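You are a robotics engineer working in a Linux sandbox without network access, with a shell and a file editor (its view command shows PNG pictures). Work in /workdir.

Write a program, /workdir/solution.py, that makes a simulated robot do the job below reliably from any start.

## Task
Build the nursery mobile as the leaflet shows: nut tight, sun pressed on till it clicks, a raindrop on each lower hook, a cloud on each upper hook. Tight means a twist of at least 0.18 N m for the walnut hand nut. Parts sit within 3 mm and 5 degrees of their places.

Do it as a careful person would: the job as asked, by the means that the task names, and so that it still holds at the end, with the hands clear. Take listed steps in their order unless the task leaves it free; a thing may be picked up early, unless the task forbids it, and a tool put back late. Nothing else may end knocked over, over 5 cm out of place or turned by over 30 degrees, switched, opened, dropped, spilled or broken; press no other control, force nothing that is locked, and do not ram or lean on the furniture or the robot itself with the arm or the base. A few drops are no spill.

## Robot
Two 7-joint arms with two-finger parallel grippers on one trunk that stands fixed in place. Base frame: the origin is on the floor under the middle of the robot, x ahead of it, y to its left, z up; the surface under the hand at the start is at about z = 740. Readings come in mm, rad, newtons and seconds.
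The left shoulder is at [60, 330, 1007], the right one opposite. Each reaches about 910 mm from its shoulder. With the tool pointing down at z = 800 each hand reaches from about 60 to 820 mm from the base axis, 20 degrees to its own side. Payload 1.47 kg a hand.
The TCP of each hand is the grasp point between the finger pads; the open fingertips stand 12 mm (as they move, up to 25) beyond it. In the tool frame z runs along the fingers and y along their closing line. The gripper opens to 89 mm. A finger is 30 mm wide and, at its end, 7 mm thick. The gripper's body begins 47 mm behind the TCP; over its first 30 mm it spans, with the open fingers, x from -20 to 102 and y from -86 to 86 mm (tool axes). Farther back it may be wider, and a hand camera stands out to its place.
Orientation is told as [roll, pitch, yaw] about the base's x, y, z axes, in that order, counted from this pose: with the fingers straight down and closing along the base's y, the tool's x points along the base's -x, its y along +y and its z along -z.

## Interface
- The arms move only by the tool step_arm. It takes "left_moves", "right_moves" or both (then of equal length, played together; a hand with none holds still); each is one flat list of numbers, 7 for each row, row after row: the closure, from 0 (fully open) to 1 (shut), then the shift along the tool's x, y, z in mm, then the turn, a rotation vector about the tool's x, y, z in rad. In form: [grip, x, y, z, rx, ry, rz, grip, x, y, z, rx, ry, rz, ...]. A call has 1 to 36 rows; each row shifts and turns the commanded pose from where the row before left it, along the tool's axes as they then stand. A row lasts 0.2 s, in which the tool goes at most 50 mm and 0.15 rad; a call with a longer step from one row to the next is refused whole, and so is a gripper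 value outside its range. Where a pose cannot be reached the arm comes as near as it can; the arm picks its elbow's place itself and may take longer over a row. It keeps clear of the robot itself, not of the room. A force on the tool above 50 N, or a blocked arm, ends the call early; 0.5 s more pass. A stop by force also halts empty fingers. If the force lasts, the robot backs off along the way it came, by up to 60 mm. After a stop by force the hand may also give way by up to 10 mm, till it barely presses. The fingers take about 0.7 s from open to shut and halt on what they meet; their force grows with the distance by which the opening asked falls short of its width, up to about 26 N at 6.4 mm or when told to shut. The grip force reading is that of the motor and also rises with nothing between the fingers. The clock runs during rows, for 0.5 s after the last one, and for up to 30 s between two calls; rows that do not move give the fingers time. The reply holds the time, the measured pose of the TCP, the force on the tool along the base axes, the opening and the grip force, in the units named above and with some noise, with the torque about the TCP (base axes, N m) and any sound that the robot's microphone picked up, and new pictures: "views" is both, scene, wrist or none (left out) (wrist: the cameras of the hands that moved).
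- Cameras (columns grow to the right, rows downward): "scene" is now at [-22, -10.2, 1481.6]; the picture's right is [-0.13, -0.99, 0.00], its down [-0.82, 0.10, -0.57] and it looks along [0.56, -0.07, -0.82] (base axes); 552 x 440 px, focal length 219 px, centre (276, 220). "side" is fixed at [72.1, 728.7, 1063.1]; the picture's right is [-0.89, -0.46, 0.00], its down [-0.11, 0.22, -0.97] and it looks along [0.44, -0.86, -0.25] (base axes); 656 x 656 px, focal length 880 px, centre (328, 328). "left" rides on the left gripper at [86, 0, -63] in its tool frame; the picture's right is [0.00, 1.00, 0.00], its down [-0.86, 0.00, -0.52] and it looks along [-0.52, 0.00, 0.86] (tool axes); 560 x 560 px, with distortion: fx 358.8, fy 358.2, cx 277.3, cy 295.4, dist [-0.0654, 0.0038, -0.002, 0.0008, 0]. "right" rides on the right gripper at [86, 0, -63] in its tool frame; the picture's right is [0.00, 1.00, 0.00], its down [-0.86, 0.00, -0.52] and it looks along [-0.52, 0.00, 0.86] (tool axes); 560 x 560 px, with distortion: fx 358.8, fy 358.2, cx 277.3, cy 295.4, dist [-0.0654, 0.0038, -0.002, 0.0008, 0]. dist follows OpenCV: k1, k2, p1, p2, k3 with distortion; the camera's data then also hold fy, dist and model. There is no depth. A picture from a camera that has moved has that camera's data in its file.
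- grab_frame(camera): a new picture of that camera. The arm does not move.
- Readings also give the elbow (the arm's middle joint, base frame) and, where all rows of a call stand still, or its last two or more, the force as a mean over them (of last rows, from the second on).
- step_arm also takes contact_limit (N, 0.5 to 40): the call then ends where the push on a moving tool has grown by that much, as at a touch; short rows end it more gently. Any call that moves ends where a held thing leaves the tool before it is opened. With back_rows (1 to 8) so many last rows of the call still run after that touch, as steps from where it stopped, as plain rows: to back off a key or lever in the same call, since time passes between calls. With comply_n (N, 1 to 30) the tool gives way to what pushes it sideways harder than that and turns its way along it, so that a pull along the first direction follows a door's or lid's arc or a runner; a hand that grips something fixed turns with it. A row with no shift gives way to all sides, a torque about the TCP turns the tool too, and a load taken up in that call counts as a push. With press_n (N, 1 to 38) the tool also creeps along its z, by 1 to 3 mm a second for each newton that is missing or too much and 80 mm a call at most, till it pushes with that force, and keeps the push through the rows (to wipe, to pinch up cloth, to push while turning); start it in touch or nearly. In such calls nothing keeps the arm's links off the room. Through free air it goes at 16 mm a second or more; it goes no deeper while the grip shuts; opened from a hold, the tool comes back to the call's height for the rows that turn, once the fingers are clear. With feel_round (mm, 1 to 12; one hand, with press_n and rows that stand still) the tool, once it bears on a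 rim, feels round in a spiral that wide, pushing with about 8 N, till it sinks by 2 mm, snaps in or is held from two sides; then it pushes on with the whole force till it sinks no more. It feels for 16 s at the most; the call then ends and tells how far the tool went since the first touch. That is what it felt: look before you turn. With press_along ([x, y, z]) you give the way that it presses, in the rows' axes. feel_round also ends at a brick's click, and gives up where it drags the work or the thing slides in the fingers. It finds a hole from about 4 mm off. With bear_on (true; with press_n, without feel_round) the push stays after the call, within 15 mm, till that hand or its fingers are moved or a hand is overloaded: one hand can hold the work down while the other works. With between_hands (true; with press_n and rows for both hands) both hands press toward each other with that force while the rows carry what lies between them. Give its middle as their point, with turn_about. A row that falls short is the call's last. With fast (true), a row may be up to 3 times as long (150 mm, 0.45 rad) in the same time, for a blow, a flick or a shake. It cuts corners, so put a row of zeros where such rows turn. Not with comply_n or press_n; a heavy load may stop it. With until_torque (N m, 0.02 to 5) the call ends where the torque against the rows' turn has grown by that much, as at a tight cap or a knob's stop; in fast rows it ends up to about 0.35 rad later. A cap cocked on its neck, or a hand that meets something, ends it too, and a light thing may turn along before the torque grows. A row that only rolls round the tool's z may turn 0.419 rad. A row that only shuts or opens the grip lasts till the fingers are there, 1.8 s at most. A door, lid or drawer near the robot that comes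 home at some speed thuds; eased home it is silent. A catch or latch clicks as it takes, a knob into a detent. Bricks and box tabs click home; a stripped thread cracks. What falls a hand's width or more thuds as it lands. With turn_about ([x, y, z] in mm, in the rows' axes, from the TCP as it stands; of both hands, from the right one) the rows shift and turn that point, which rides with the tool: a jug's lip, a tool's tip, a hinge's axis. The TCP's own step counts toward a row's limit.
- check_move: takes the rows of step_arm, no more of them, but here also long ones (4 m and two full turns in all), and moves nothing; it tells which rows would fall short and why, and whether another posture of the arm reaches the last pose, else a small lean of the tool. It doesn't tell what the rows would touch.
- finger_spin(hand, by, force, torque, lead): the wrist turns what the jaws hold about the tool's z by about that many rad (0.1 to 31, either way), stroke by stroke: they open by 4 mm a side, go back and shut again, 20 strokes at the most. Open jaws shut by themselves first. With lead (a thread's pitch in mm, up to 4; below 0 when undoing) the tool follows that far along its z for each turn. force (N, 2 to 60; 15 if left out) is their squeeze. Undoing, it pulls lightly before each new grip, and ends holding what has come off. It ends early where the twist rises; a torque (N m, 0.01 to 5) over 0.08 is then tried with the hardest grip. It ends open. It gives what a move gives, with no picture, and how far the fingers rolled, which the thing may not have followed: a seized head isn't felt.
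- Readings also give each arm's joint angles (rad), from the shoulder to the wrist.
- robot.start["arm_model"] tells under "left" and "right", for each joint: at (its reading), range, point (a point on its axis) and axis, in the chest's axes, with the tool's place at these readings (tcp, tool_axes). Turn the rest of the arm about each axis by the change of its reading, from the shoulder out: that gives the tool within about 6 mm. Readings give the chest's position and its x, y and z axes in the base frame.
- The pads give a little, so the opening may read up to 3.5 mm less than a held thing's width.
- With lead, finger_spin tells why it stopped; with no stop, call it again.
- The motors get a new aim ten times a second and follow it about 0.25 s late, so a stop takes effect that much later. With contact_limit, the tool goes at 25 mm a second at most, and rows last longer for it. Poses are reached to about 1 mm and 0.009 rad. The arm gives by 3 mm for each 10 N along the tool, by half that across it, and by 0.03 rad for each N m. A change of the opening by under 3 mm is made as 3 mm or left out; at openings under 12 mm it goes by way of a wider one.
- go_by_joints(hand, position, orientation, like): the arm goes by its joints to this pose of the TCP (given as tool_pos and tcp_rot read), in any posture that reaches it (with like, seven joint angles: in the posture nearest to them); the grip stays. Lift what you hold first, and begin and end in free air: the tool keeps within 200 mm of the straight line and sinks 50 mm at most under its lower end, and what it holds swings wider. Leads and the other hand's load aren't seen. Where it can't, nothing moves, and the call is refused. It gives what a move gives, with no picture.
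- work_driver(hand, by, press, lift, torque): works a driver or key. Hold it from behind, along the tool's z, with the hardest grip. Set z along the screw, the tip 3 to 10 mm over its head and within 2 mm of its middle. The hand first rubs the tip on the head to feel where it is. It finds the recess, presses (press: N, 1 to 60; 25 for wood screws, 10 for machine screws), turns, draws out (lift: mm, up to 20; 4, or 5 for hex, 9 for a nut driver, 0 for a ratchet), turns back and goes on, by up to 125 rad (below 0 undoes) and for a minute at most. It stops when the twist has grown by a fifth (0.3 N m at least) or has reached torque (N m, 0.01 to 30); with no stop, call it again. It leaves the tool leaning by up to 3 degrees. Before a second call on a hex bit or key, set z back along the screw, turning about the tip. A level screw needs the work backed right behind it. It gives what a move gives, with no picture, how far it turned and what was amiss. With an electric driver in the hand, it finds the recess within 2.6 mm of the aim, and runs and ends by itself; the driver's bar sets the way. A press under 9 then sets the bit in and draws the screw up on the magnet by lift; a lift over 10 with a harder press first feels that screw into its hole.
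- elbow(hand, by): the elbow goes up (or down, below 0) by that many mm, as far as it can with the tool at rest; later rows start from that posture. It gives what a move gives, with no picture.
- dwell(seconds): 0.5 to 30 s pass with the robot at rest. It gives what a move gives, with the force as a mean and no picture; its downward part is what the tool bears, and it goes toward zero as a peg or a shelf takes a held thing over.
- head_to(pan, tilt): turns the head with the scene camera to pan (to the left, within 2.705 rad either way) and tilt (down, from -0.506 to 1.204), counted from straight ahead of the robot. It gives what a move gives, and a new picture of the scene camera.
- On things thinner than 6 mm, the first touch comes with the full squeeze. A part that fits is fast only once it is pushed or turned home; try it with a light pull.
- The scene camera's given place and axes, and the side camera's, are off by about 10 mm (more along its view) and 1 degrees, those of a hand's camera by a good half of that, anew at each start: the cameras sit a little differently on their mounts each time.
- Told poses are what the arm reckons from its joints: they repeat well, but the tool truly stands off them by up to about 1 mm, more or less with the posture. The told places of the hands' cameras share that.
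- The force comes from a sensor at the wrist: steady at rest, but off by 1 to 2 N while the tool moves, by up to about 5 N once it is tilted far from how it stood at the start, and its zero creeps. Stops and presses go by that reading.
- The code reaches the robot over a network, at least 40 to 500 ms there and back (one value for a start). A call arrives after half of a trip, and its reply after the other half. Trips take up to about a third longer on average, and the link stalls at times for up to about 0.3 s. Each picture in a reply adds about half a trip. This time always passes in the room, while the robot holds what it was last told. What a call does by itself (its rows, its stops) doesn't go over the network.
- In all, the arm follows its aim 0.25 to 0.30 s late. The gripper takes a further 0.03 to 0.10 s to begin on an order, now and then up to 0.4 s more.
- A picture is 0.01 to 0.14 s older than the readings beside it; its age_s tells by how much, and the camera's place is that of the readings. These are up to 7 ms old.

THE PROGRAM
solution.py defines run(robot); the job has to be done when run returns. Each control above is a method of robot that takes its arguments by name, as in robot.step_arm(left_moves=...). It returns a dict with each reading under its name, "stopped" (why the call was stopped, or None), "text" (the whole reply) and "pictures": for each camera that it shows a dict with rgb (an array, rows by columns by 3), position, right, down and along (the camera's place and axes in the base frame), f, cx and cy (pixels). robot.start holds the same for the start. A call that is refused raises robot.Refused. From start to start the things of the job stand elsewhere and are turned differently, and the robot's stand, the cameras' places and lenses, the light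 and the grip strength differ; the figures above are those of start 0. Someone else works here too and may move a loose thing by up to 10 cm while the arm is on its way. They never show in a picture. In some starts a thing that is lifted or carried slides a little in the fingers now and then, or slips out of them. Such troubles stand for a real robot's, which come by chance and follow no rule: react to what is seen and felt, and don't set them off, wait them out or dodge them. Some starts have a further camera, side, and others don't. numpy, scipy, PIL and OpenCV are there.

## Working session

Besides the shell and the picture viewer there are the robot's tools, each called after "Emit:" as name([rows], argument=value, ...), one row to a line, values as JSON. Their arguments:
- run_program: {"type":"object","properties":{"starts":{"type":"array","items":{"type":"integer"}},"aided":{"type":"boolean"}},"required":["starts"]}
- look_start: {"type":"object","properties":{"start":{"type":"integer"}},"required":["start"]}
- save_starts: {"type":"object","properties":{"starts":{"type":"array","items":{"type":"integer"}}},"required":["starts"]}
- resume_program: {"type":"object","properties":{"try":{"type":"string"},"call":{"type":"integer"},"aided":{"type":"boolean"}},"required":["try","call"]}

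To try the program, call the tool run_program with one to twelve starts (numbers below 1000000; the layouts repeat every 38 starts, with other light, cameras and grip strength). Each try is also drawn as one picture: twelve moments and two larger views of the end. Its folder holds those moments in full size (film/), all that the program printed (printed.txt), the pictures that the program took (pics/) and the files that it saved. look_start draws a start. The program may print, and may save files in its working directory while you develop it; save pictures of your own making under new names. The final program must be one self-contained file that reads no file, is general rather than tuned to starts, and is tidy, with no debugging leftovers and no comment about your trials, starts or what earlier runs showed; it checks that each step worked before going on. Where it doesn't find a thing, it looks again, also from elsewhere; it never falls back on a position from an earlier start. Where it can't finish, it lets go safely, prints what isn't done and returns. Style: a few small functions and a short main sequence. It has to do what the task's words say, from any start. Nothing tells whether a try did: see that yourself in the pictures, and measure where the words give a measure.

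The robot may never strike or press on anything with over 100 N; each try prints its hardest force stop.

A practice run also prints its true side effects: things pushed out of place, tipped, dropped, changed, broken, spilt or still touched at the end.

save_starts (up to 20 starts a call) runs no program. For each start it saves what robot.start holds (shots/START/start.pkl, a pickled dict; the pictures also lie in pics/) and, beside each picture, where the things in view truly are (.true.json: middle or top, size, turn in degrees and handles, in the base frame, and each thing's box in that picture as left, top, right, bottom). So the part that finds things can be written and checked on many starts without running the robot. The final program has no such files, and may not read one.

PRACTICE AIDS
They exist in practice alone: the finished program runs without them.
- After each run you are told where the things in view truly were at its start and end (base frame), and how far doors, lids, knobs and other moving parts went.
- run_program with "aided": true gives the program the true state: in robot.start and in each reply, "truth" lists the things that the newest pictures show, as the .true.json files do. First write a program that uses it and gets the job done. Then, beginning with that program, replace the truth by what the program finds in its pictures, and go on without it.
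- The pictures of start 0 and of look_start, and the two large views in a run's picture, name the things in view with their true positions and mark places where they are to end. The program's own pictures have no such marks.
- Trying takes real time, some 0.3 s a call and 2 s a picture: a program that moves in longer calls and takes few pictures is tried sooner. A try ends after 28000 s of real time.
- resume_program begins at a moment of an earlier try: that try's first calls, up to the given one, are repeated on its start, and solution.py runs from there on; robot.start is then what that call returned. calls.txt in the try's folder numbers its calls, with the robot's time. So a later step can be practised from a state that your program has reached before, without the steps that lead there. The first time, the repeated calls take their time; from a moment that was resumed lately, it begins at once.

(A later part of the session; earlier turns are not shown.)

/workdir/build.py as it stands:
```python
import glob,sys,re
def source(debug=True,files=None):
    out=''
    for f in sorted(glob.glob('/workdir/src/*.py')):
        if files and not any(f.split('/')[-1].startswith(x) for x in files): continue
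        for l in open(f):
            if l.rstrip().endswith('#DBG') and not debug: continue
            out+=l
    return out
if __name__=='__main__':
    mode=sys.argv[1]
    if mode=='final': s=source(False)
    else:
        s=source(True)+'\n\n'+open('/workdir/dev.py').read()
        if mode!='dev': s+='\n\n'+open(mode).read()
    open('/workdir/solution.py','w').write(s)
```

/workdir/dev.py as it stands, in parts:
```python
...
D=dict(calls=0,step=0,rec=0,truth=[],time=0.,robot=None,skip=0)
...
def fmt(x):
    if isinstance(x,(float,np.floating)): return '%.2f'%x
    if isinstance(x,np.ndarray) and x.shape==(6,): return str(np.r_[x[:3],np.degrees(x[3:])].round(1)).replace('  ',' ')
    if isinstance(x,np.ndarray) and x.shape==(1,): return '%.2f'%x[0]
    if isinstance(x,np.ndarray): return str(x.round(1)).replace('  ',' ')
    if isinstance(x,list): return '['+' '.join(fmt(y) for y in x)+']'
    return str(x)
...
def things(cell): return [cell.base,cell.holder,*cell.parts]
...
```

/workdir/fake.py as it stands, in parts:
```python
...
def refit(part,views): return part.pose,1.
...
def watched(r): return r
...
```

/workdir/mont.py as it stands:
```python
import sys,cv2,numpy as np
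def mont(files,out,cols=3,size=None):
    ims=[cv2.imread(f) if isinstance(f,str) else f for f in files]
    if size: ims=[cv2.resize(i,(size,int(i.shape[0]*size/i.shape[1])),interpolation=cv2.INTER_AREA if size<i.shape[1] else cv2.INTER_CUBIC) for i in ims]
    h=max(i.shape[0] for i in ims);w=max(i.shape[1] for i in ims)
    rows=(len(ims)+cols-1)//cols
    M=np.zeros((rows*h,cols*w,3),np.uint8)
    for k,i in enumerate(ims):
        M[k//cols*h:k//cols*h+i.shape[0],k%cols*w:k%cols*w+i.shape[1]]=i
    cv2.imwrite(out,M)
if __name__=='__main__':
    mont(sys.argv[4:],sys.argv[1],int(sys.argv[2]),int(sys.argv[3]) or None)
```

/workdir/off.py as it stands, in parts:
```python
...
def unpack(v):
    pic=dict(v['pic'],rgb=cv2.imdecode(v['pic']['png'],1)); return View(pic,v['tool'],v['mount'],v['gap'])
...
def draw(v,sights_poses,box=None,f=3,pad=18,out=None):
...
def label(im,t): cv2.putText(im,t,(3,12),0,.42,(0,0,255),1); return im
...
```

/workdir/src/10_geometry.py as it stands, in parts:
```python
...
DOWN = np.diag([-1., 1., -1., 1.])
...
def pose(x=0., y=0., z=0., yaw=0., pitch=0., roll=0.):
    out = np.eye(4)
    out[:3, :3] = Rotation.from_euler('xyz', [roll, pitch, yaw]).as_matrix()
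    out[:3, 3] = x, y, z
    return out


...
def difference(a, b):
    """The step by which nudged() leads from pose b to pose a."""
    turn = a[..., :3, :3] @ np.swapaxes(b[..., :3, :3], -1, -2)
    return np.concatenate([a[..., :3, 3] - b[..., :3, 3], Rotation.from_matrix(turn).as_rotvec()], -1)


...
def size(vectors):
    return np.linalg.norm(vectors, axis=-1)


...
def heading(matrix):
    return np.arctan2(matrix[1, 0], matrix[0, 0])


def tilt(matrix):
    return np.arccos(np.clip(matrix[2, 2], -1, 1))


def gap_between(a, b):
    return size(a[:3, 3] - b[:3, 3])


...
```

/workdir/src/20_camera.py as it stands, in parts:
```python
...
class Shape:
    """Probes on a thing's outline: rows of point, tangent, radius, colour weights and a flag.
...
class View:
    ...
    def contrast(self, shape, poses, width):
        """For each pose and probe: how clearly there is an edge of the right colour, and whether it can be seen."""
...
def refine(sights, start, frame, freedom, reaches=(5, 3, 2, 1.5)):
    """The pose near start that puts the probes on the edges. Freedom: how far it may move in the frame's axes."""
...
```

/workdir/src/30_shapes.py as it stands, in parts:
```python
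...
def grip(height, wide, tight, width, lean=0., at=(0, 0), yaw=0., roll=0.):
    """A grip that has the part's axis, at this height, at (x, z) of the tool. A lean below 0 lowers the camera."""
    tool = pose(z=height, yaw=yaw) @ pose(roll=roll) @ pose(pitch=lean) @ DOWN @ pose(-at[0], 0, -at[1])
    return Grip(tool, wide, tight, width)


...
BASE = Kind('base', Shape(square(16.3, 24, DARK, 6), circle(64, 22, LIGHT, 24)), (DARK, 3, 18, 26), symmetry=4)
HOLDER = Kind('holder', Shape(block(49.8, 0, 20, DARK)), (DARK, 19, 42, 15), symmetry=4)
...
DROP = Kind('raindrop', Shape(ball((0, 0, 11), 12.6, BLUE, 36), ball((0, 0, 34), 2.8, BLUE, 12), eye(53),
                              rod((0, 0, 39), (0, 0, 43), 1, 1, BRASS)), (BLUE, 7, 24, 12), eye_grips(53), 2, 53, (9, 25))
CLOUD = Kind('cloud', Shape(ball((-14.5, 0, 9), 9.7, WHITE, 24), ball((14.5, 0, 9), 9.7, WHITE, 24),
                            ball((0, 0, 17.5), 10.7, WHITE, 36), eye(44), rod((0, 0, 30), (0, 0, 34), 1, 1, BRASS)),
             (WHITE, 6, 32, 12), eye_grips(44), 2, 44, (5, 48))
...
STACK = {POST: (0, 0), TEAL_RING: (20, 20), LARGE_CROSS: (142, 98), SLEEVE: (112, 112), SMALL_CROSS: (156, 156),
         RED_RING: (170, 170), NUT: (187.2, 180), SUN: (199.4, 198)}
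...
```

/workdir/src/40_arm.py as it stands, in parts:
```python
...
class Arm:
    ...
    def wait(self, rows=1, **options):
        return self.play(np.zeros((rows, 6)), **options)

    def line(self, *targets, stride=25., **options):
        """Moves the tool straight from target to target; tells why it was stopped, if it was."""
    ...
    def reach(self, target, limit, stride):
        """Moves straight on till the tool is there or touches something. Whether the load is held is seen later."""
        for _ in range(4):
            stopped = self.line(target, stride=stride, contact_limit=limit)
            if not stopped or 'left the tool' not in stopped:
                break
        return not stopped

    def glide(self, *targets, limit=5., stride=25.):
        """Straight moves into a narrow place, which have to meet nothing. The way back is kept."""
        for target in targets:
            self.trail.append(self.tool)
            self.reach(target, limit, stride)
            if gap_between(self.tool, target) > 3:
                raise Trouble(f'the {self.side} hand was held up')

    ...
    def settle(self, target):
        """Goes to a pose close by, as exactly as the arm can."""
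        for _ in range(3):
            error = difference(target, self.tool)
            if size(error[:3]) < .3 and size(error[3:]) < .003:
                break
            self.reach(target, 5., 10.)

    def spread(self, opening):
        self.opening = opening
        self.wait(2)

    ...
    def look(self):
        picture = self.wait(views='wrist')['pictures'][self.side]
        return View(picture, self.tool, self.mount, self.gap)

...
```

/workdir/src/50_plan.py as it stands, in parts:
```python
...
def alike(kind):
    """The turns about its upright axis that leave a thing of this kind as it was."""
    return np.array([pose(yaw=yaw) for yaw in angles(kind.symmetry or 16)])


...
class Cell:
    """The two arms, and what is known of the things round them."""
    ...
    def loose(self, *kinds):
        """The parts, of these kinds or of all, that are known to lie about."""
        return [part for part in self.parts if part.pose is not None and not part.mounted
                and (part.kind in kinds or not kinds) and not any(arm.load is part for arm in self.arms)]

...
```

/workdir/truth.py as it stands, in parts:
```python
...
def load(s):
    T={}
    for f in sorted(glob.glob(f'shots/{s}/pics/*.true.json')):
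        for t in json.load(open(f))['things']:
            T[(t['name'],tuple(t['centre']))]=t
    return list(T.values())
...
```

```bash
cd /workdir && grep -v identify runs/022_start12/notes.txt | cut -c1-220 | head -110; cat runs/022_start12/printed.txt
```

```text
0 0s === STEP 1 find_base
16 26s calibrate left 0.93 [-1.6 -1.7 6.3 0.4 1.  0.3]
28 44s calibrate right 0.91 [ 4. -3.9 -4.6 -0.1 0.9 0.1]
30 49s base [460.4 91.5 747.3] [0.85 0.26 0.14 0.19 0.33 0.13 0.09 0.16]
30 49s === STEP 2 survey
47 75s    post ('[576.1 199.5 749.1]', 'TRUE e[-1.9 0.5 0.6] yaw -0 tilt 0/0')
47 75s    teal ring ('[564.1 339.3 747. ]', 'TRUE e[-1.9 0.3 0. ] yaw 0 tilt 0/0')
47 75s    large cross ('[383. 283.9 747.2]', 'TRUE e[-2. -0.1 0.2] yaw -0 tilt 0/0')
47 75s    sleeve ('[340.4 157.4 746.7]', 'TRUE e[-1.6 0.4 -0.3] yaw 0 tilt 0/0')
47 75s    small cross ('[ 528.3 -110.4 746.5]', 'TRUE e[-1.7 -0.4 -0.5] yaw -0 tilt 0/0')
47 75s    red ring ('[440.2 -7.1 746.7]', 'TRUE e[-1.8 0.9 -0.3] yaw 0 tilt 0/0')
47 75s    nut ('[298.4 -43.4 746.9]', 'TRUE e[-1.6 0.6 -0.1] yaw 0 tilt 0/0')
47 75s    sun ('[571.3 115.8 747.1]', 'TRUE e[-1.7 -0.2 0.1] yaw 0 tilt 0/0')
47 75s    raindrop ('[ 347.5 -234.6 739.9]', 'TRUE e[-1.5 0.4 -0.1] yaw -1 tilt 0/0')
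47 75s    cloud ('[ 434.2 -223.  753.5]', 'TRUE e[-2.3 1. -0.5] yaw -0 tilt 103/103')
47 75s    raindrop ('[ 512. -238.7 740.4]', 'TRUE e[-1.  0.3 0.4] yaw 2 tilt 0/0')
47 75s    cloud ('[351.7 65.3 746.5]', 'TRUE e[-1.3 0.3 0. ] yaw 1 tilt 0/0')
47 75s    raindrop ('[291.4 146.5 746.5]', 'TRUE e[-1.6 0.5 -0.5] yaw -1 tilt 0/0')
47 75s    cloud ('[367.5 -78.9 746.8]', 'TRUE e[-1.5 0.1 0.3] yaw -0 tilt 0/0')
47 75s    raindrop ('[342.4  6.6 746.2]', 'TRUE e[-1.6 0.6 -0.8] yaw 2 tilt 0/0')
47 75s    cloud ('[ 411.6 -129.  746.7]', 'TRUE e[-1.4 0.  0.2] yaw 0 tilt 0/0')
47 75s === STEP 3 make_room
47 75s aside red ring [440.2 -7.1 746.7] 14.70 [279.6 33.7 747. ]
47 75s pick red ring left [440.2 -7.1 746.7] worth 14.70 grip 0
52 101s   seen 0.87 [441.4 -7.6 746.8] [ 1.2 -0.5 0.2 -0. -0.  0. ] TRUE e[-0.6 0.4 -0.2] yaw 0 tilt 0/0
58 110s   shut 0.00 [-0.2 -0.3 0. ] [-0.3 -0. -0.3 0.  0.4 0. ]
80 144s gone red ring [441.4 -7.6 746.8]
80 144s    post ('[576.1 199.5 749.1]', 'TRUE e[-1.9 0.5 0.6] yaw -0 tilt 0/0')
80 144s    teal ring ('[564.1 339.3 747. ]', 'TRUE e[-1.9 0.3 0. ] yaw 0 tilt 0/0')
80 144s    large cross ('[383. 283.9 747.2]', 'TRUE e[-2. -0.1 0.2] yaw -0 tilt 0/0')
80 144s    sleeve ('[340.4 157.4 746.7]', 'TRUE e[-1.6 0.4 -0.3] yaw 0 tilt 0/0')
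80 144s    small cross ('[ 528.3 -110.4 746.5]', 'TRUE e[-1.7 -0.4 -0.5] yaw -0 tilt 0/0')
80 144s    red ring ('[451.4 -93.4 747. ]', 'TRUE e[-1.6 -0.4 -0. ] yaw 0 tilt 0/0')
80 144s    nut ('[298.4 -43.4 746.9]', 'TRUE e[-1.6 0.6 -0.1] yaw 0 tilt 0/0')
80 144s    sun ('[571.3 115.8 747.1]', 'TRUE e[-1.7 -0.2 0.1] yaw 0 tilt 0/0')
80 144s    raindrop ('[ 347.5 -234.6 739.9]', 'TRUE e[-1.5 0.4 -0.1] yaw -1 tilt 0/0')
80 144s    cloud ('[ 434.2 -223.  753.5]', 'TRUE e[-2.3 1. -0.5] yaw -0 tilt 103/103')
80 144s    raindrop ('[ 512. -238.7 740.4]', 'TRUE e[-1.  0.3 0.4] yaw 2 tilt 0/0')
80 144s    cloud ('[351.7 65.3 746.5]', 'TRUE e[-1.3 0.3 0. ] yaw 1 tilt 0/0')
80 144s    raindrop ('[291.4 146.5 746.5]', 'TRUE e[-1.6 0.5 -0.5] yaw -1 tilt 0/0')
80 144s    cloud ('[367.5 -78.9 746.8]', 'TRUE e[-1.5 0.1 0.3] yaw -0 tilt 0/0')
80 144s    raindrop ('[342.4  6.6 746.2]', 'TRUE e[-1.6 0.6 -0.8] yaw 2 tilt 0/0')
80 144s    cloud ('[ 411.6 -129.  746.7]', 'TRUE e[-1.4 0.  0.2] yaw 0 tilt 0/0')
80 144s aside sun [571.3 115.8 747.1] 8.95 [552.6 270.3 747. ]
80 144s pick sun left [571.3 115.8 747.1] worth 8.95 grip 0
85 160s   seen 0.61 [574. 113.7 747.1] [ 2.7 -2.1 0. -0. -0. -0. ] TRUE e[ 1. -2.3 0.1] yaw 0 tilt 0/0
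91 170s   shut 37.70 [-0.7 -0.3 1.1] [0.5 0. 0.3 0. 0.3 0. ]
93 174s hold sun 37.90 0.70 firm 0.70 [-0.3 0.  0.3 0.  0. -0. ] slid 0.75 [ 4.9 -0. -1.6 -0. 10.3 -0. ]
101 192s confirm sun 0.60 [-0.5 1.3 0. -0.1 0.3 -0. ]
101 192s aside cloud [351.7 65.3 746.5] 14.56 [ 307.4 -146.7 747. ]
101 192s pick cloud right [351.7 65.3 746.5] worth 14.56 grip 0
105 200s   seen 0.86 [353.6 64.3 746.6] [ 1.9 -1.  0.1 0.  0.  0.3] TRUE e[ 0.6 -0.7 0.1] yaw 1 tilt 0/0
111 208s   shut 18.30 [-0.1 -0.1 0.1] [ 0.4 -0.  0.5 0.  0.2 0. ]
113 213s hold cloud 18.10 0.84 firm 0.84 [ 0.1 -0.5 0.1 0.  0.1 -2. ] slid 0.85 [-0.2 -0.6 0.9 0.  1.6 -1.8]
119 227s confirm cloud 0.88 [-0.5 1.  0.1 0.1 0. -3.1]
119 227s === STEP 4 stack post
119 227s pick post left [576.1 199.5 749.1] worth 15.13 grip 0
126 238s   seen 0.63 [577.8 199.2 749.2] [ 1.7 -0.3 0.1 -0.  0. -0.6] TRUE e[-0.2 0.2 0.7] yaw -1 tilt 0/0
132 247s   shut 9.90 [-0.4 -0.4 0.1] [ 0.4 -0. -0.3 -0. -0.  0. ]
138 259s hold post 9.90 0.66 firm 0.67 [-0.  0.  0.1 -0. -0.  0.3] slid 0.62 [-15.8 -0.6 -0.5 -0.1 -7.4  3.4]
138 259s track base 0.81 [459.4 91.6 749.9] [-0.9 0.2 2.9 0. -0.  1.1]
143 267s   tap [0. 0.] short -0.10 [0. 0.1 2.7]
147 275s confirm post 0.54 [-0.8 0.1 -0.1 -0.1 0.3 -3.9]
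147 275s === STEP 5 stack teal ring
147 275s pick teal ring left [564.1 339.3 747. ] worth 5.97 grip 0
155 286s   seen 0.69 [566.8 340.5 746.9] [ 2.6 1.2 -0.1 -0.  0. -0. ] TRUE e[ 0.8 1.5 -0.1] yaw 0 tilt 0/0
161 295s   shut 54.50 [-0.4 -0.2 0.5] [-0.4 -0.  0.3 -0. -0.1 -0. ]
168 308s hold teal ring 54.50 0.79 firm 0.80 [-0.  0.1 0.2 0.  0.2 -0. ] slid 0.81 [-1.9 0.1 2.3 0. -0.4 0. ]
168 308s track post 0.55 [459.8 91.8 751.5] [ 0.4 0.2 0.5 0.  0. -0. ]
174 325s STOP step_arm stopped in row 15 (left hand): the held thing left the tool; the commanded pose is now the measured one
175 327s   tap [0. 0.] short 66.66 [-0.1 -0.1 -0.9]
177 329s   tap [0. 0.] short 62.26 [ 0.  0. -0.9]
179 332s   tap [0. 0.] short 60.36 [-0.1 0.1 -0.9]
181 335s   tap [1.1 0. ] short 56.06 [ 0.  0.1 -0.9]
183 337s   tap [1.1 0. ] short 54.66 [-0.1 -0.1 -0.4]
185 340s   tap [2.2 0. ] short 48.76 [ 0.2 0. -1.1]
187 343s   tap [2.2 0. ] short 46.86 [-0.3 0. -0.9]
189 346s   tap [3.3 0. ] short 42.76 [-0.1 0.1 -0.8]
191 348s   tap [3.3 0. ] short 39.36 [ 0.1 0. -1. ]
193 351s   tap [3.3 0. ] short 36.16 [ 0.1 -0.2 -1. ]
195 354s   tap [3.3 0. ] short 32.26 [ 0.1 -0.2 -0.9]
197 357s   tap [3.3 0. ] short 29.26 [-0.1 0. -0.9]
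199 359s   tap [4.4 0. ] short 26.06 [-0.1 -0.1 -0.5]
201 364s   tap [4.4 0. ] short -0.64 [ 0.1 -0.3 0.8]
204 370s confirm teal ring 0.00 [0. 0. 0. 0. 0. 0.]
225 401s    teal ring LOST
225 401s    large cross ('[383. 283.9 747.2]', 'TRUE e[-2. -0.1 0.2] yaw -0 tilt 0/0')
225 401s    sleeve ('[340.4 157.4 746.7]', 'TRUE e[-1.6 0.4 -0.3] yaw 0 tilt 0/0')
225 401s    small cross ('[ 528.3 -110.4 746.5]', 'TRUE e[-1.7 -0.4 -0.5] yaw -0 tilt 0/0')
225 401s    red ring ('[451.4 -93.4 747. ]', 'TRUE e[-1.6 -0.4 -0. ] yaw 0 tilt 0/0')
225 401s    nut ('[298.4 -43.4 746.9]', 'TRUE e[-1.6 0.6 -0.1] yaw 0 tilt 0/0')
225 401s    sun ('[552.6 270.3 747. ]', 'TRUE e[-1.4 -3.7 0. ] yaw 0 tilt 0/0')
225 401s    raindrop ('[ 347.5 -234.6 739.9]', 'TRUE e[-1.5 0.4 -0.1] yaw -1 tilt 0/0')
225 401s    cloud ('[ 434.2 -223.  753.5]', 'TRUE e[-2.3 1. -0.5] yaw -0 tilt 103/103')
225 401s    raindrop ('[ 512. -238.7 740.4]', 'TRUE e[-1.  0.3 0.4] yaw 2 tilt 0/0')
225 401s    cloud ('[ 307.4 -146.7 747. ]', 'TRUE e[ 0.4 -1.7 0.5] yaw 3 tilt 0/0')
225 401s    raindrop ('[291.4 146.5 746.5]', 'TRUE e[-1.6 0.5 -0.5] yaw -1 tilt 0/0')
225 401s    cloud ('[367.5 -78.9 746.8]', 'TRUE e[-1.5 0.1 0.3] yaw -0 tilt 0/0')
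225 401s    raindrop ('[342.4  6.6 746.2]', 'TRUE e[-1.6 0.6 -0.8] yaw 2 tilt 0/0')
225 401s    cloud ('[ 411.6 -129.  746.7]', 'TRUE e[-1.4 0.  0.2] yaw 0 tilt 0/0')
245 438s    teal ring LOST
245 438s    large cross ('[383. 283.9 747.2]', 'TRUE e[-2. -0.1 0.2] yaw -0 tilt 0/0')
245 438s    sleeve ('[340.4 157.4 746.7]', 'TRUE e[-1.6 0.4 -0.3] yaw 0 tilt 0/0')
245 438s    small cross ('[ 528.3 -110.4 746.5]', 'TRUE e[-1.7 -0.4 -0.5] yaw -0 tilt 0/0')
245 438s    red ring ('[451.4 -93.4 747. ]', 'TRUE e[-1.6 -0.4 -0. ] yaw 0 tilt 0/0')
245 438s    nut ('[298.4 -43.4 746.9]', 'TRUE e[-1.6 0.6 -0.1] yaw 0 tilt 0/0')
245 438s    sun ('[552.6 270.3 747. ]', 'TRUE e[-1.4 -3.7 0. ] yaw 0 tilt 0/0')
245 438s    raindrop ('[ 347.5 -234.6 739.9]', 'TRUE e[-1.5 0.4 -0.1] yaw -1 tilt 0/0')
245 438s    cloud ('[ 434.2 -223.  753.5]', 'TRUE e[-2.3 1. -0.5] yaw -0 tilt 103/103')
245 438s    raindrop ('[ 512. -238.7 740.4]', 'TRUE e[-1.  0.3 0.4] yaw 2 tilt 0/0')
make_room: the fingers missed the red ring
stack: the teal ring did not stay in its place
stack: no teal ring is to be seen
stack: no teal ring is to be seen
stack: no teal ring is to be seen
Not finished, because no teal ring is to be seen. Not in place: teal ring, large cross, sleeve, small cross, red ring, nut, sun, raindrop, cloud, raindrop, cloud, raindrop, cloud, raindrop, cloud.
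```

```bash
cd /workdir && grep -v "identify\|TRUE e.*')$" runs/022_start0/notes.txt | cut -c1-200 | grep -v "tap" | head -70; sed -n 66,82p runs/022_start0/calls.txt | cut -c1-260
```

```text
0 0s === STEP 1 find_base
16 25s calibrate left 0.90 [-6.8 -8.2 0.1 0.2 0.5 0.1]
28 43s calibrate right 0.92 [-4.1 -1.9 3. -0.1 0.2 -0.9]
30 48s base [460.2 -9.4 747.3] [0.70 0.19 0.11 0.07 0.14 0.10 0.09 0.15]
30 48s === STEP 2 survey
47 73s === STEP 3 make_room
47 73s aside nut [ 403. -107.1 746.9] 14.23 [ 302.7 -236.7 747. ]
47 73s pick nut left [ 403. -107.1 746.9] worth 14.23 grip 0
53 98s   seen 0.85 [ 404.8 -108.8 747.3] [ 1.7 -1.7 0.4 0.  0. -0. ] TRUE e[-0.2 -0.8 0.3] yaw 0 tilt 0/0
59 106s   shut 30.10 [ 0.1 -0.1 -0.5] [-0.4 -0.  0.3 0.  0. -0. ]
61 111s hold nut 30.10 0.87 firm 0.87 [-0.2 -0.1 0.3 0.  0.1 -0. ] slid 0.88 [-1.8 -0.1 1.6 0. -0.3 -0. ]
67 125s confirm nut 0.84 [-0.8 0. -0. -0.1 -0.  0. ]
67 125s aside cloud [ 476.4 -103.9 746.4] 15.09 [ 290.4 -117.3 747. ]
67 125s pick cloud right [ 476.4 -103.9 746.4] worth 15.09 grip 0
71 133s   seen 0.81 [ 477.7 -104.7 746.5] [ 1.3 -0.8 0. -0.  0. -1.7] TRUE e[-0.3 -0.7 -0. ] yaw -2 tilt 0/0
77 142s   shut 18.50 [ 0.2 -0.3 0.7] [-0.3 0. -0.6 0.  0.2 -0. ]
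78 143s STOP step_arm stopped in row 2 (right hand): the held thing left the tool; the commanded pose is now the measured one
80 147s hold cloud 17.80 0.07 firm 0.13 [-2.4 -0.2 -0.4 0. -0. -0.4] slid 0.14 [ 3.1 -1. -3.7 -0.3 7.2 -4.5]
103 182s aside cloud [ 477.7 -104.7 746.5] 15.09 [ 290.4 -117.3 747. ]
103 182s pick cloud right [ 477.7 -104.7 746.5] worth 15.09 grip 0
107 193s   seen 0.81 [ 477.2 -104.8 746.5] [-0.6 -0.2 0.1 0. -0.  1.6] TRUE e[ 0.2 -0.8 0. ] yaw -1 tilt 0/0
113 202s   shut 17.80 [ 0.1 -0.6 2.3] [-0.1 -0.  0.4 0.  0.1 0. ]
114 205s STOP step_arm stopped in row 4 (right hand): the held thing left the tool; the commanded pose is now the measured one
116 207s hold cloud 16.40 0.03 firm 0.08 [-1.4 0. -0.2 0. -0. -0. ] slid 0.07 [ 5.3 0.8 -7.4 -0.2 7.4 2.8]
138 240s gone cloud [ 477.2 -104.8 746.5]
138 240s aside cloud [ 480.5 -107.5 746.8] 15.07 [ 290.4 -117.3 747. ]
138 240s pick cloud right [ 480.5 -107.5 746.8] worth 15.07 grip 0
142 253s   seen 0.84 [ 481.2 -105.5 746.8] [ 0.8 2.  0.  0. -0. -0.5] TRUE e[-0.8 1.5 0.3] yaw -1 tilt 0/0
148 262s STOP step_arm stopped in row 2 (right hand): the held thing left the tool; the commanded pose is now the measured one
148 262s   shut 19.20 [ 0. -0.6 0.2] [ 0.1 -0. -0.  0.  0.4 0. ]
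150 267s hold cloud 17.80 0.76 firm 0.79 [ 0.5 -0.3 0.1 -0.  0.1 -0.9] slid 0.80 [ 1. -0.3 -0.2 -0.2 0.9 -1.8]
158 283s confirm cloud 0.85 [ 0.3 -0.2 0.1 0.1 0. -0.5]
158 283s === STEP 4 stack post
158 283s pick post left [575.6 99.5 749. ] worth 14.74 grip 0
165 294s   seen 0.63 [577.6 98.9 749.2] [ 2. -0.6 0.2 -0. -0. -1.5] TRUE e[-0.4 -0.1 0.7] yaw -1 tilt 0/0
171 303s   shut 10.10 [ 0.3 0.2 -0.2] [ 0.4 -0.  0.7 0. -0.3 0. ]
176 314s hold post 10.10 0.51 firm 0.53 [ 0.7 -0.1 -0.2 0.  0.3 0.5] slid 0.59 [-8.4 -1.  2.3 0.2 -3.9 4.6]
176 314s track base 0.79 [459.  -7.9 751.2] [-1.2 1.5 4.2 -0. -0. -3.8]
285 464s pick post left [577.6 98.9 749.2] worth 14.76 grip 0
291 476s   seen 0.61 [578.  98.7 749.5] [ 0.4 -0.2 0.3 -0. -0. -0.6] TRUE e[ 1. -0.3 1. ] yaw -2 tilt 0/0
297 484s   shut 10.10 [ 0.5 -0.5 0. ] [-0.1 0.  0.5 -0.  0.4 -0. ]
303 496s hold post 10.10 0.59 firm 0.62 [-2.4 -0.2 0.1 0. -0.5 -0.1] slid 0.69 [-9.1 -0.7 -0.1 0.2 -4.2 2.6]
303 496s track base 0.81 [459.8 -8.8 750.5] [ 0.8 -0.9 3.5 0. -0. -1. ]
330 533s confirm post 0.64 [-0.3 -0.1 -0.1 -0.2 0.1 -2.2]
330 533s === STEP 5 stack teal ring
330 533s aside teal ring [563.4 239.1 747.2] 11.74 [ 308.8 -296.4 747. ]
330 533s pick teal ring left [563.4 239.1 747.2] worth 12.69 grip body
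335 543s   seen 0.88 [566.5 239.1 747.3] [ 3.2 -0.  0.1 0.  0. -0. ] TRUE e[ 0.5 -0.9 0.3] yaw 0 tilt 0/0
341 551s   shut 54.90 [ 0.8 -0.4 0.1] [ 0.7 0. -0.5 0. -0.2 0. ]
343 556s hold teal ring 54.90 0.79 firm 0.82 [-0.7 -0.2 0.5 -0.  0.6 -0. ] slid 0.83 [-0.1 -0.1 0.1 -0.  2.5 -0. ]
352 575s confirm teal ring 0.82 [-0.6 0.8 -0.2 -0.8 0.2 0. ]
352 575s pick teal ring left [ 308.8 -296.4 747. ] worth 11.74 grip 0
355 580s   seen 0.62 [ 310.2 -298.7 746.9] [ 1.4 -2.3 -0.1 0.  0.  0. ] TRUE e[ 2.2 -2.7 -0.1] yaw 0 tilt 0/0
361 590s   shut 55.30 [ 1.1 -0.3 -0.1] [-0.1 -0.  0.2 0.  0.1 -0. ]
366 600s hold teal ring 55.30 0.78 firm 0.81 [ 0.2 -0.1 0. -0.1 0.5 0. ] slid 0.81 [ 1.3 -0. -1.3 -0.1 1.1 -0. ]
366 600s track post 0.49 [460. -14.3 750.7] [ 0.2 -5.5 -0.3 -0. -0. -0. ]
372 617s STOP step_arm stopped in row 13 (left hand): the held thing left the tool; the commanded pose is now the measured one
392 649s confirm teal ring 0.01 [3.3 3.3 0. 0. 0. 0. ]
412 679s    teal ring LOST
416 689s POSTURE [-0.1 -0.  0.  2.1 0.  1. -0.1] [ 0.1 0. -0.2 2.1 -0.  1.1 -0.1]
430 709s    teal ring LOST
448 740s    teal ring LOST
466 770s    teal ring LOST
470 779s POSTURE [-0.1 -0.  0.  2.1 0.  1. -0.1] [ 0.1 0. -0.2 2.1 0.  1.1 -0.1]
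484 799s    teal ring LOST
502 832s    teal ring LOST
520 861s    teal ring LOST
524 871s POSTURE [-0.1 -0.  0.  2.1 0.  1. -0.1] [ 0.1 0. -0.2 2.1 -0.  1.1 -0.1]
538 890s    teal ring LOST
556 921s    teal ring LOST
66 124.5 s step_arm
67 125.3 s step_arm
68 128.7 s go_by_joints
69 130.3 s step_arm
70 132.5 s go_by_joints
71 133.3 s step_arm
72 135.9 s step_arm
73 137.7 s step_arm
74 138.6 s step_arm
75 139.5 s step_arm
76 140.3 s step_arm
77 141.6 s step_arm
78 143.1 s step_arm
79 145.9 s step_arm
80 146.8 s step_arm
81 149.6 s step_arm
82 151.7 s step_arm
```

```bash
cd /workdir && cat > r1.py <<'E'
from off import *
ims=[]
for f in sys.argv[1:]:
    r=pickle.load(open(f,'rb')); tag=f.split('_')[-1][:-4]
    K={k.name:k for k in (BASE,HOLDER,*STACK,DROP,CLOUD)}[r['kind']]
    sh=Shape(r['shape']) if 'shape' in r else K.shape
    vs=[unpack(v) for v in r['views']] if 'views' in r else [unpack(r['view'])]
    for v in vs:
        T=r['fit'] if 'fit' in r else r['firm']
        ims.append(label(draw(v,[(sh,T)],out=440,pad=30),f.split('/')[-1][4:-4]))
while len(ims)%3: ims.append(ims[0]*0)
cv2.imwrite('v/r1.png',np.vstack([np.hstack(ims[i:i+3]) for i in range(0,len(ims),3)]))
E
R=runs/022_start0; python r1.py $R/rec_071_pick.pkl $R/rec_080_hold.pkl $R/rec_107_pick.pkl $R/rec_116_hold.pkl $R/rec_142_pick.pkl $R/rec_150_hold.pkl
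```

```text
(no output)
```

View /workdir/v/r1.png

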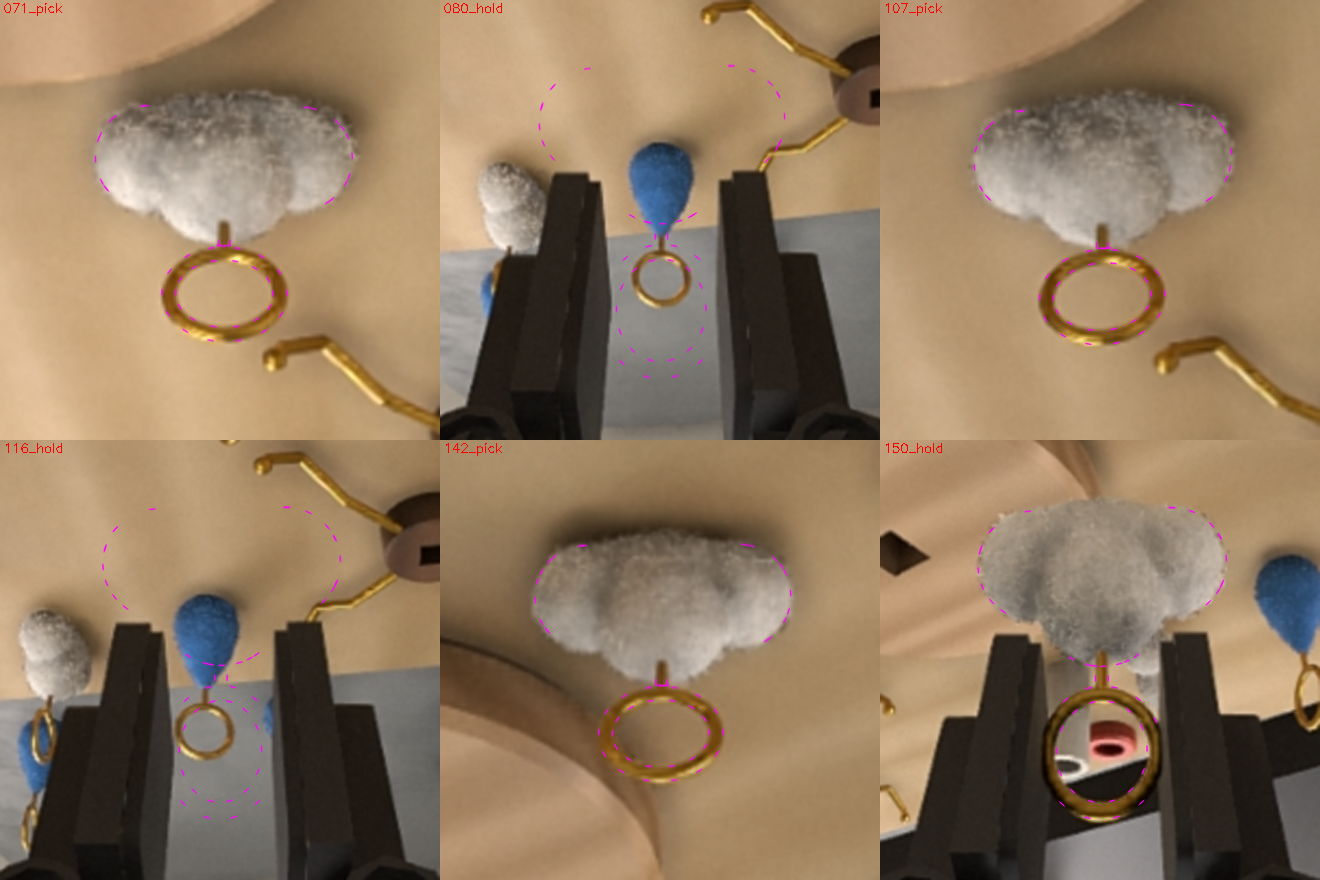

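```bash
cd /workdir && R=runs/022_start0; python r1.py $R/rec_176_track.pkl $R/rec_176_hold.pkl $R/rec_165_pick.pkl $R/rec_330_confirm.pkl $R/rec_366_track.pkl runs/022_start12/rec_168_track.pkl; grep tap $R/notes.txt | cut -c1-80 | sed -n '1,4p;36,60p'
```

```text
181 321s   tap [0. 0.] short 18.65 [ 1.1 -1.3 0. ]
183 324s   tap [0. 0.] short 20.15 [0.6 0. 0.2]
185 326s   tap [1.1 0. ] short 18.35 [ 0.6 -0.1 0.2]
187 328s   tap [0.6 1. ] short 20.25 [ 0.3 -0.3 0.2]
251 405s   tap [ 1.6 -2.8] short 18.85 [ 0.5 -0.6 -0.9]
253 408s   tap [ 2.5 -2.1] short 17.35 [ 0.6 -1.7 -1.4]
255 410s   tap [ 3. -1.1] short 20.15 [ 0.4 -0.2 0.5]
259 420s   tap [0. 0.] short 19.60 [ 0.6 -0.3 0.5]
261 422s   tap [0. 0.] short 19.70 [ 0.5 -0.6 0.6]
263 427s   tap [1.1 0. ] short -0.10 [-0.1 -0.1 3. ]
308 503s   tap [0. 0.] short 20.22 [ 1. -0.4 0.5]
310 505s   tap [0. 0.] short 20.12 [ 0.9 -0.7 0.4]
312 507s   tap [1.1 0. ] short 20.12 [ 0.7 -0.1 0.4]
314 510s   tap [0.6 1. ] short 20.22 [ 0.9 -0.5 0.1]
316 512s   tap [-0.6 1. ] short 18.32 [ 0.7 -0.7 0.5]
318 515s   tap [-1.1 0. ] short 18.42 [ 0.7 -0.7 0.4]
320 517s   tap [-0.6 -1. ] short 19.02 [ 0.6 -0.2 -0.5]
322 519s   tap [ 0.6 -1. ] short 20.32 [ 0.4 -0.4 0.5]
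324 522s   tap [2.1 0. ] short 18.22 [ 0.8 -0.2 0.2]
326 525s   tap [1.8 1. ] short 0.12 [ 0.4 -0.4 0.7]
373 619s   tap [0. 0.] short 63.03 [0.8 0. 0.6]
375 622s   tap [0. 0.] short 57.93 [ 0.6 -0.5 0.9]
377 624s   tap [0. 0.] short 53.33 [ 0.5 -0.5 0.9]
379 627s   tap [0. 0.] short 48.23 [ 0.5 -0.4 0.9]
381 630s   tap [0. 0.] short 44.13 [ 0.4 -0.3 0.6]
383 633s   tap [0. 0.] short 40.53 [ 0.3 -1.  0.7]
385 635s   tap [0. 0.] short 36.43 [ 0.7 -0.9 0.7]
387 638s   tap [0. 0.] short 31.33 [ 0.8 -0.6 0.5]
389 643s   tap [0. 0.] short -0.87 [ 0.5 -0.7 1.2]
```

View /workdir/v/r1.png

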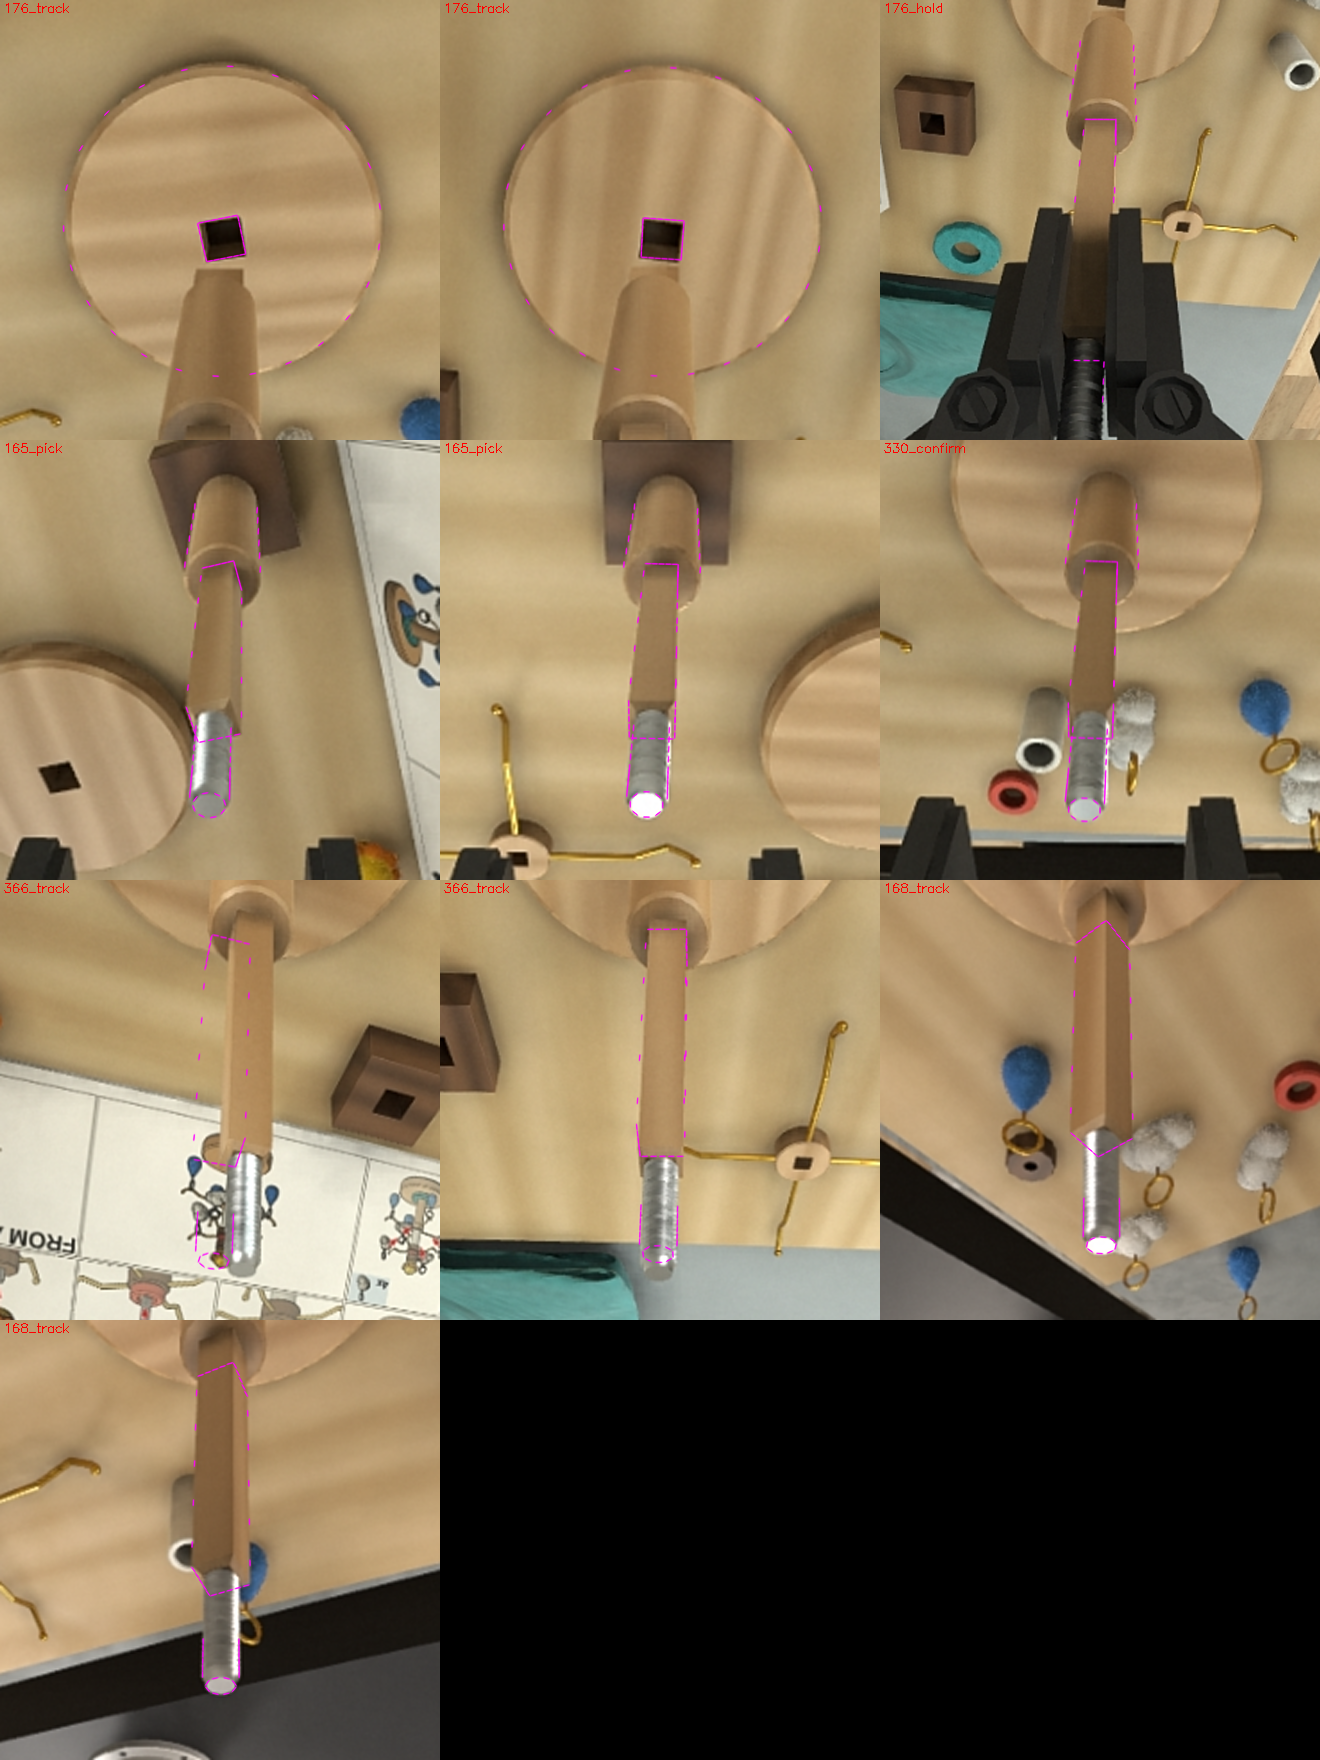

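```bash
cd /workdir && cat > r2.py <<'E'
from off import *
for f in sorted(glob.glob('runs/022*/rec_*_track.pkl')):
    r=pickle.load(open(f,'rb')); vs=[unpack(v) for v in r['views']]; sh=Shape(r['shape'])
    T=[t for t in r['truth'] if 'base' in t['name'] or 'post' in t['name']]
    print(f,r['kind'],'prior',r['prior'][:3,3],np.degrees(heading(r['prior'])).round(1),'fit',r['fit'][:3,3],np.degrees(heading(r['fit'])).round(1),[(t['name'],t['centre'],t['yaw']) for t in T])
    for v in vs:
        for nm,P in(('prior',r['prior']),('fit',r['fit'])):
            val,seen=v.contrast(sh,P[None],1.)
            print('   ',nm,(val@sh.groups/(seen@sh.groups+1e-9))[0],(seen@sh.groups)[0],end='')
        one=refine([(v,sh)],r['prior'],r['prior'],[3,3,1e-4,1e-4,1e-4,.1 if r['kind']=='base' else 1e-4]); print('  single',one[:2,3],np.degrees(heading(one)).round(1), 'eye',v.eye-one[:3,3])
E
python r2.py
```

```text
runs/022_start0/rec_176_track.pkl base prior [460.24  -9.39 747.  ] 5.9 fit [459.03  -7.92 751.17] 2.0 [('mobile post', [460.0, -9.0, 930.0], -173.0)]
    prior [0.54 0.33] [24. 24.]    fit [1.   0.59] [24. 24.]  single [457.48  -8.21] 1.3 eye [ 92.76 -24.6  317.49]
    prior [0.5  0.29] [24. 24.]    fit [0.99 0.77] [24. 24.]  single [459.29  -6.28] 1.6 eye [  2.69 -96.32 318.57]
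runs/022_start0/rec_303_track.pkl base prior [459.03  -7.92 747.  ] 2.0 fit [459.82  -8.83 750.49] 1.1 [('mobile post', [460.0, -8.0, 929.0], -87.0)]
    prior [0.65 0.66] [24. 24.]    fit [1.   0.76] [24. 24.]  single [459.86  -9.91] -0.1 eye [ 29.17  91.27 316.94]
    prior [0.94 0.68] [24. 24.]    fit [0.98 0.7 ] [24. 24.]  single [457.67  -8.71] -0.1 eye [ 96.08  -3.15 316.68]
runs/022_start0/rec_366_track.pkl post prior [459.82  -8.83 751.  ] -178.9 fit [460.01 -14.31 750.69] -178.9 [('mobile post', [460.0, -8.0, 854.0], -90.0)]
    prior [0.46 0.51] [20. 30.]    fit [0.43 0.3 ] [20. 30.]  single [460.97  -7.97] -178.9 eye [-115.13  -26.98  278.3 ]
    prior [0.42 0.5 ] [20. 35.]    fit [0.55 0.73] [20. 35.]  single [460.21  -7.39] -178.9 eye [  -5.99 -118.4   278.7 ]
runs/022_start12/rec_138_track.pkl base prior [460.35  91.46 747.  ] -0.7 fit [459.43  91.61 749.87] 0.4 [('mobile post', [461.0, 92.0, 929.0], -90.0)]
    prior [0.98 0.74] [24. 24.]    fit [1.   0.79] [24. 24.]  single [459.31  90.81] -1.3 eye [ 26.18  85.11 322.31]
    prior [0.78 0.57] [24. 24.]    fit [1.   0.65] [24. 24.]  single [458.44  91.76] -0.5 eye [ 90.74  -1.54 322.33]
runs/022_start12/rec_168_track.pkl post prior [459.43  91.61 751.  ] -179.6 fit [459.8   91.8  751.54] -179.6 [('mobile post', [460.0, 92.0, 854.0], -89.0)]
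    prior [0.74 0.54] [20. 30.]    fit [0.75 0.52] [20. 30.]  single [459.22  91.08] -179.6 eye [ 71.83  92.74 285.69]
    prior [0.59 0.51] [20. 30.]    fit [0.62 0.5 ] [20. 30.]  single [459.29  92.02] -179.6 eye [107.79 -44.57 286.02]
runs/022_start4/rec_065_track.pkl base prior [460.06  -7.9  747.  ] 3.1 fit [458.3   -9.05 750.37] 1.8 [('mobile post', [461.0, -8.0, 928.0], -86.0)]
    prior [0.47 0.14] [24. 24.]    fit [0.97 0.68] [24. 24.]  single [458.62 -10.39] -0.6 eye [ 16.39  79.28 306.38]
    prior [0.55 0.01] [24. 24.]    fit [0.95 0.63] [24. 24.]  single [457.05  -8.55] 0.2 eye [ 80.72   7.14 306.75]
runs/022_start4/rec_101_track.pkl post prior [458.3   -9.05 751.  ] -178.2 fit [459.49  -8.32 751.41] -178.2 [('mobile post', [460.0, -8.0, 854.0], -89.0)]
    prior [0.54 0.28] [20. 20.]    fit [0.71 0.47] [20. 20.]  single [459.43  -8.72] -178.2 eye [ 18.65  94.79 279.45]
    prior [0.45 0.49] [20. 23.]    fit [0.5  0.61] [20. 23.]  single [456.97  -8.37] -178.2 eye [ 98.01   4.06 279.44]
runs/022_start4/rec_130_track.pkl post prior [459.49  -8.32 751.  ] -178.2 fit [459.13  -8.66 751.81] -178.2 [('mobile post', [460.0, -8.0, 854.0], -91.0)]
    prior [0.5  0.49] [20. 30.]    fit [0.52 0.49] [20. 30.]  single [458.66  -8.94] -178.2 eye [ 66.09  42.51 339.81]
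    prior [0.63 0.44] [20. 30.]    fit [0.69 0.45] [20. 30.]  single [458.91  -8.47] -178.2 eye [ 59.25 -51.64 339.01]
```

```bash
cd /workdir && sed -n '141,144p;166,170p' runs/022_start12/calls.txt; mkdir -p x && cat > x/e1.py <<'E'
def setup(robot,folder,step):
    global RESUME
    RESUME=(folder,step); robot=watched(robot); cell=Cell(robot); D['skip']=0
    old=D['old']; cell.frame=old['frame']
    for p,(w,m) in zip(things(cell),old['parts']): p.pose,p.mounted=w,m
    for a,(m,o) in zip(cell.arms,old['arms']): a.mount,a.opening=m,o
    return cell
def off(seat,x,y,yaw,z=0): return pose(x,y,z)@pose(*seat[:3,3])@pose(yaw=np.radians(yaw))@pose(*-seat[:3,3])@seat
def exact(arm,target,tip):
    for _ in range(4):
        e=difference(target@pose(z=tip),arm.tool@pose(z=tip))
        if size(e[:2])<.15 and abs(e[5])<.003: break
        arm.line(target)
    return e
def run(robot):
    t=robot.start['time']
    if abs(t-267)<3:
        cell=setup(robot,'022_start12',4); arm=cell.arms[0]; arm.opening=0.; seat=arm.tool.copy(); print('seat',seat[:3,3],heading(seat),tilt(seat@DOWN))
        def up(): arm.line(pose(z=seat[2,3]+24-arm.tool[2,3])@arm.tool,stride=6.)
        for x,y,yaw in [(0,0,0),(.5,0,0),(-.5,0,0),(0,.5,0),(0,-.5,0),(1,0,0),(-1,0,0),(0,1,0),(0,-1,0),(0,0,0),(0,0,-1.5),(0,0,-3),(0,0,-4.5),(0,0,1.5),(0,0,0),(1.5,0,0),(-1.5,0,0),(0,1.5,0),(0,-1.5,0),(0,0,0)]:
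            up(); e=exact(arm,off(seat,x,y,yaw,24),176); arm.reach(off(seat,x,y,yaw,8),3.5,1.5)
            print('tap',x,y,yaw,'e',fmt(e),'z %.1f'%(arm.tool[2,3]-seat[2,3]),'tip',fmt(difference(arm.tool@pose(z=176),seat@pose(z=176))),arm.force)
        for x,y,yaw in [(2,0,-1.5),(0,2.5,-1.5),(-2.5,-1,-1.5),(1.5,-1.5,1),(0,0,-1.5)]:
            up(); e=exact(arm,off(seat,x,y,yaw,24),176); arm.reach(off(seat,x,y,yaw,8),2.5,1.5); t0=D['time']
            r=arm.wait(2,press_n=10,feel_round=4)
            print('feel',x,y,yaw,'z %.1f'%(arm.tool[2,3]-seat[2,3]),'tip',fmt(difference(arm.tool@pose(z=176),seat@pose(z=176))),arm.force,D['time']-t0,r['stopped'],[l for l in r['text'].split('\n') if 'fe' in l and 'felt' in l or 'feel' in l])
        print(r['text'])
        arm.look()
    elif abs(t-133.3)<2:
        cell=setup(robot,'022_start0',3); arm=cell.arms[1]; arm.opening=36.
        part=min(cell.loose(CLOUD),key=lambda p:gap_between(p.pose,pose(477,-104,747))); grip=CLOUD.grips[0]
        part.pose=min(part.pose@alike(CLOUD),key=lambda p:size(difference(p@grip.tool,arm.tool)[3:]))
        for tight in (17.5,16,14.5,13,17.5,16,14.5,11):
            part.pose,q=refit(part,[arm.look()]); tool=part.pose@grip.tool
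            arm.glide(tool@pose(z=-35),tool@pose(z=-6),limit=3.); arm.settle(tool); arm.trail=[]
            arm.opening=tight; L=[]
            for n in (1,1,2): r=arm.wait(n); L.append((arm.gap,r['right_grasp_force'],arm.force[2],bool(r['stopped'])))
            s=arm.line(pose(z=60)@tool,contact_limit=12.); r=arm.wait(1,views='wrist'); L.append((arm.gap,r['right_grasp_force'],s and s[:20]))
            r=arm.wait(25); L.append((arm.gap,r['right_grasp_force'],r['stopped']))
            print(tight,q,L)
            arm.reach(pose(z=5)@tool,5.,25.); arm.reach(tool,2.5,2.5); arm.spread(36.); arm.line(tool@pose(z=-80))
E
python build.py x/e1.py
```

```text
141 263.3 s step_arm
142 264.1 s step_arm
143 267.2 s step_arm
144 268.7 s step_arm
166 305.4 s step_arm
167 307.5 s go_by_joints
168 308.4 s step_arm
169 311.5 s step_arm
170 312.4 s step_arm
```

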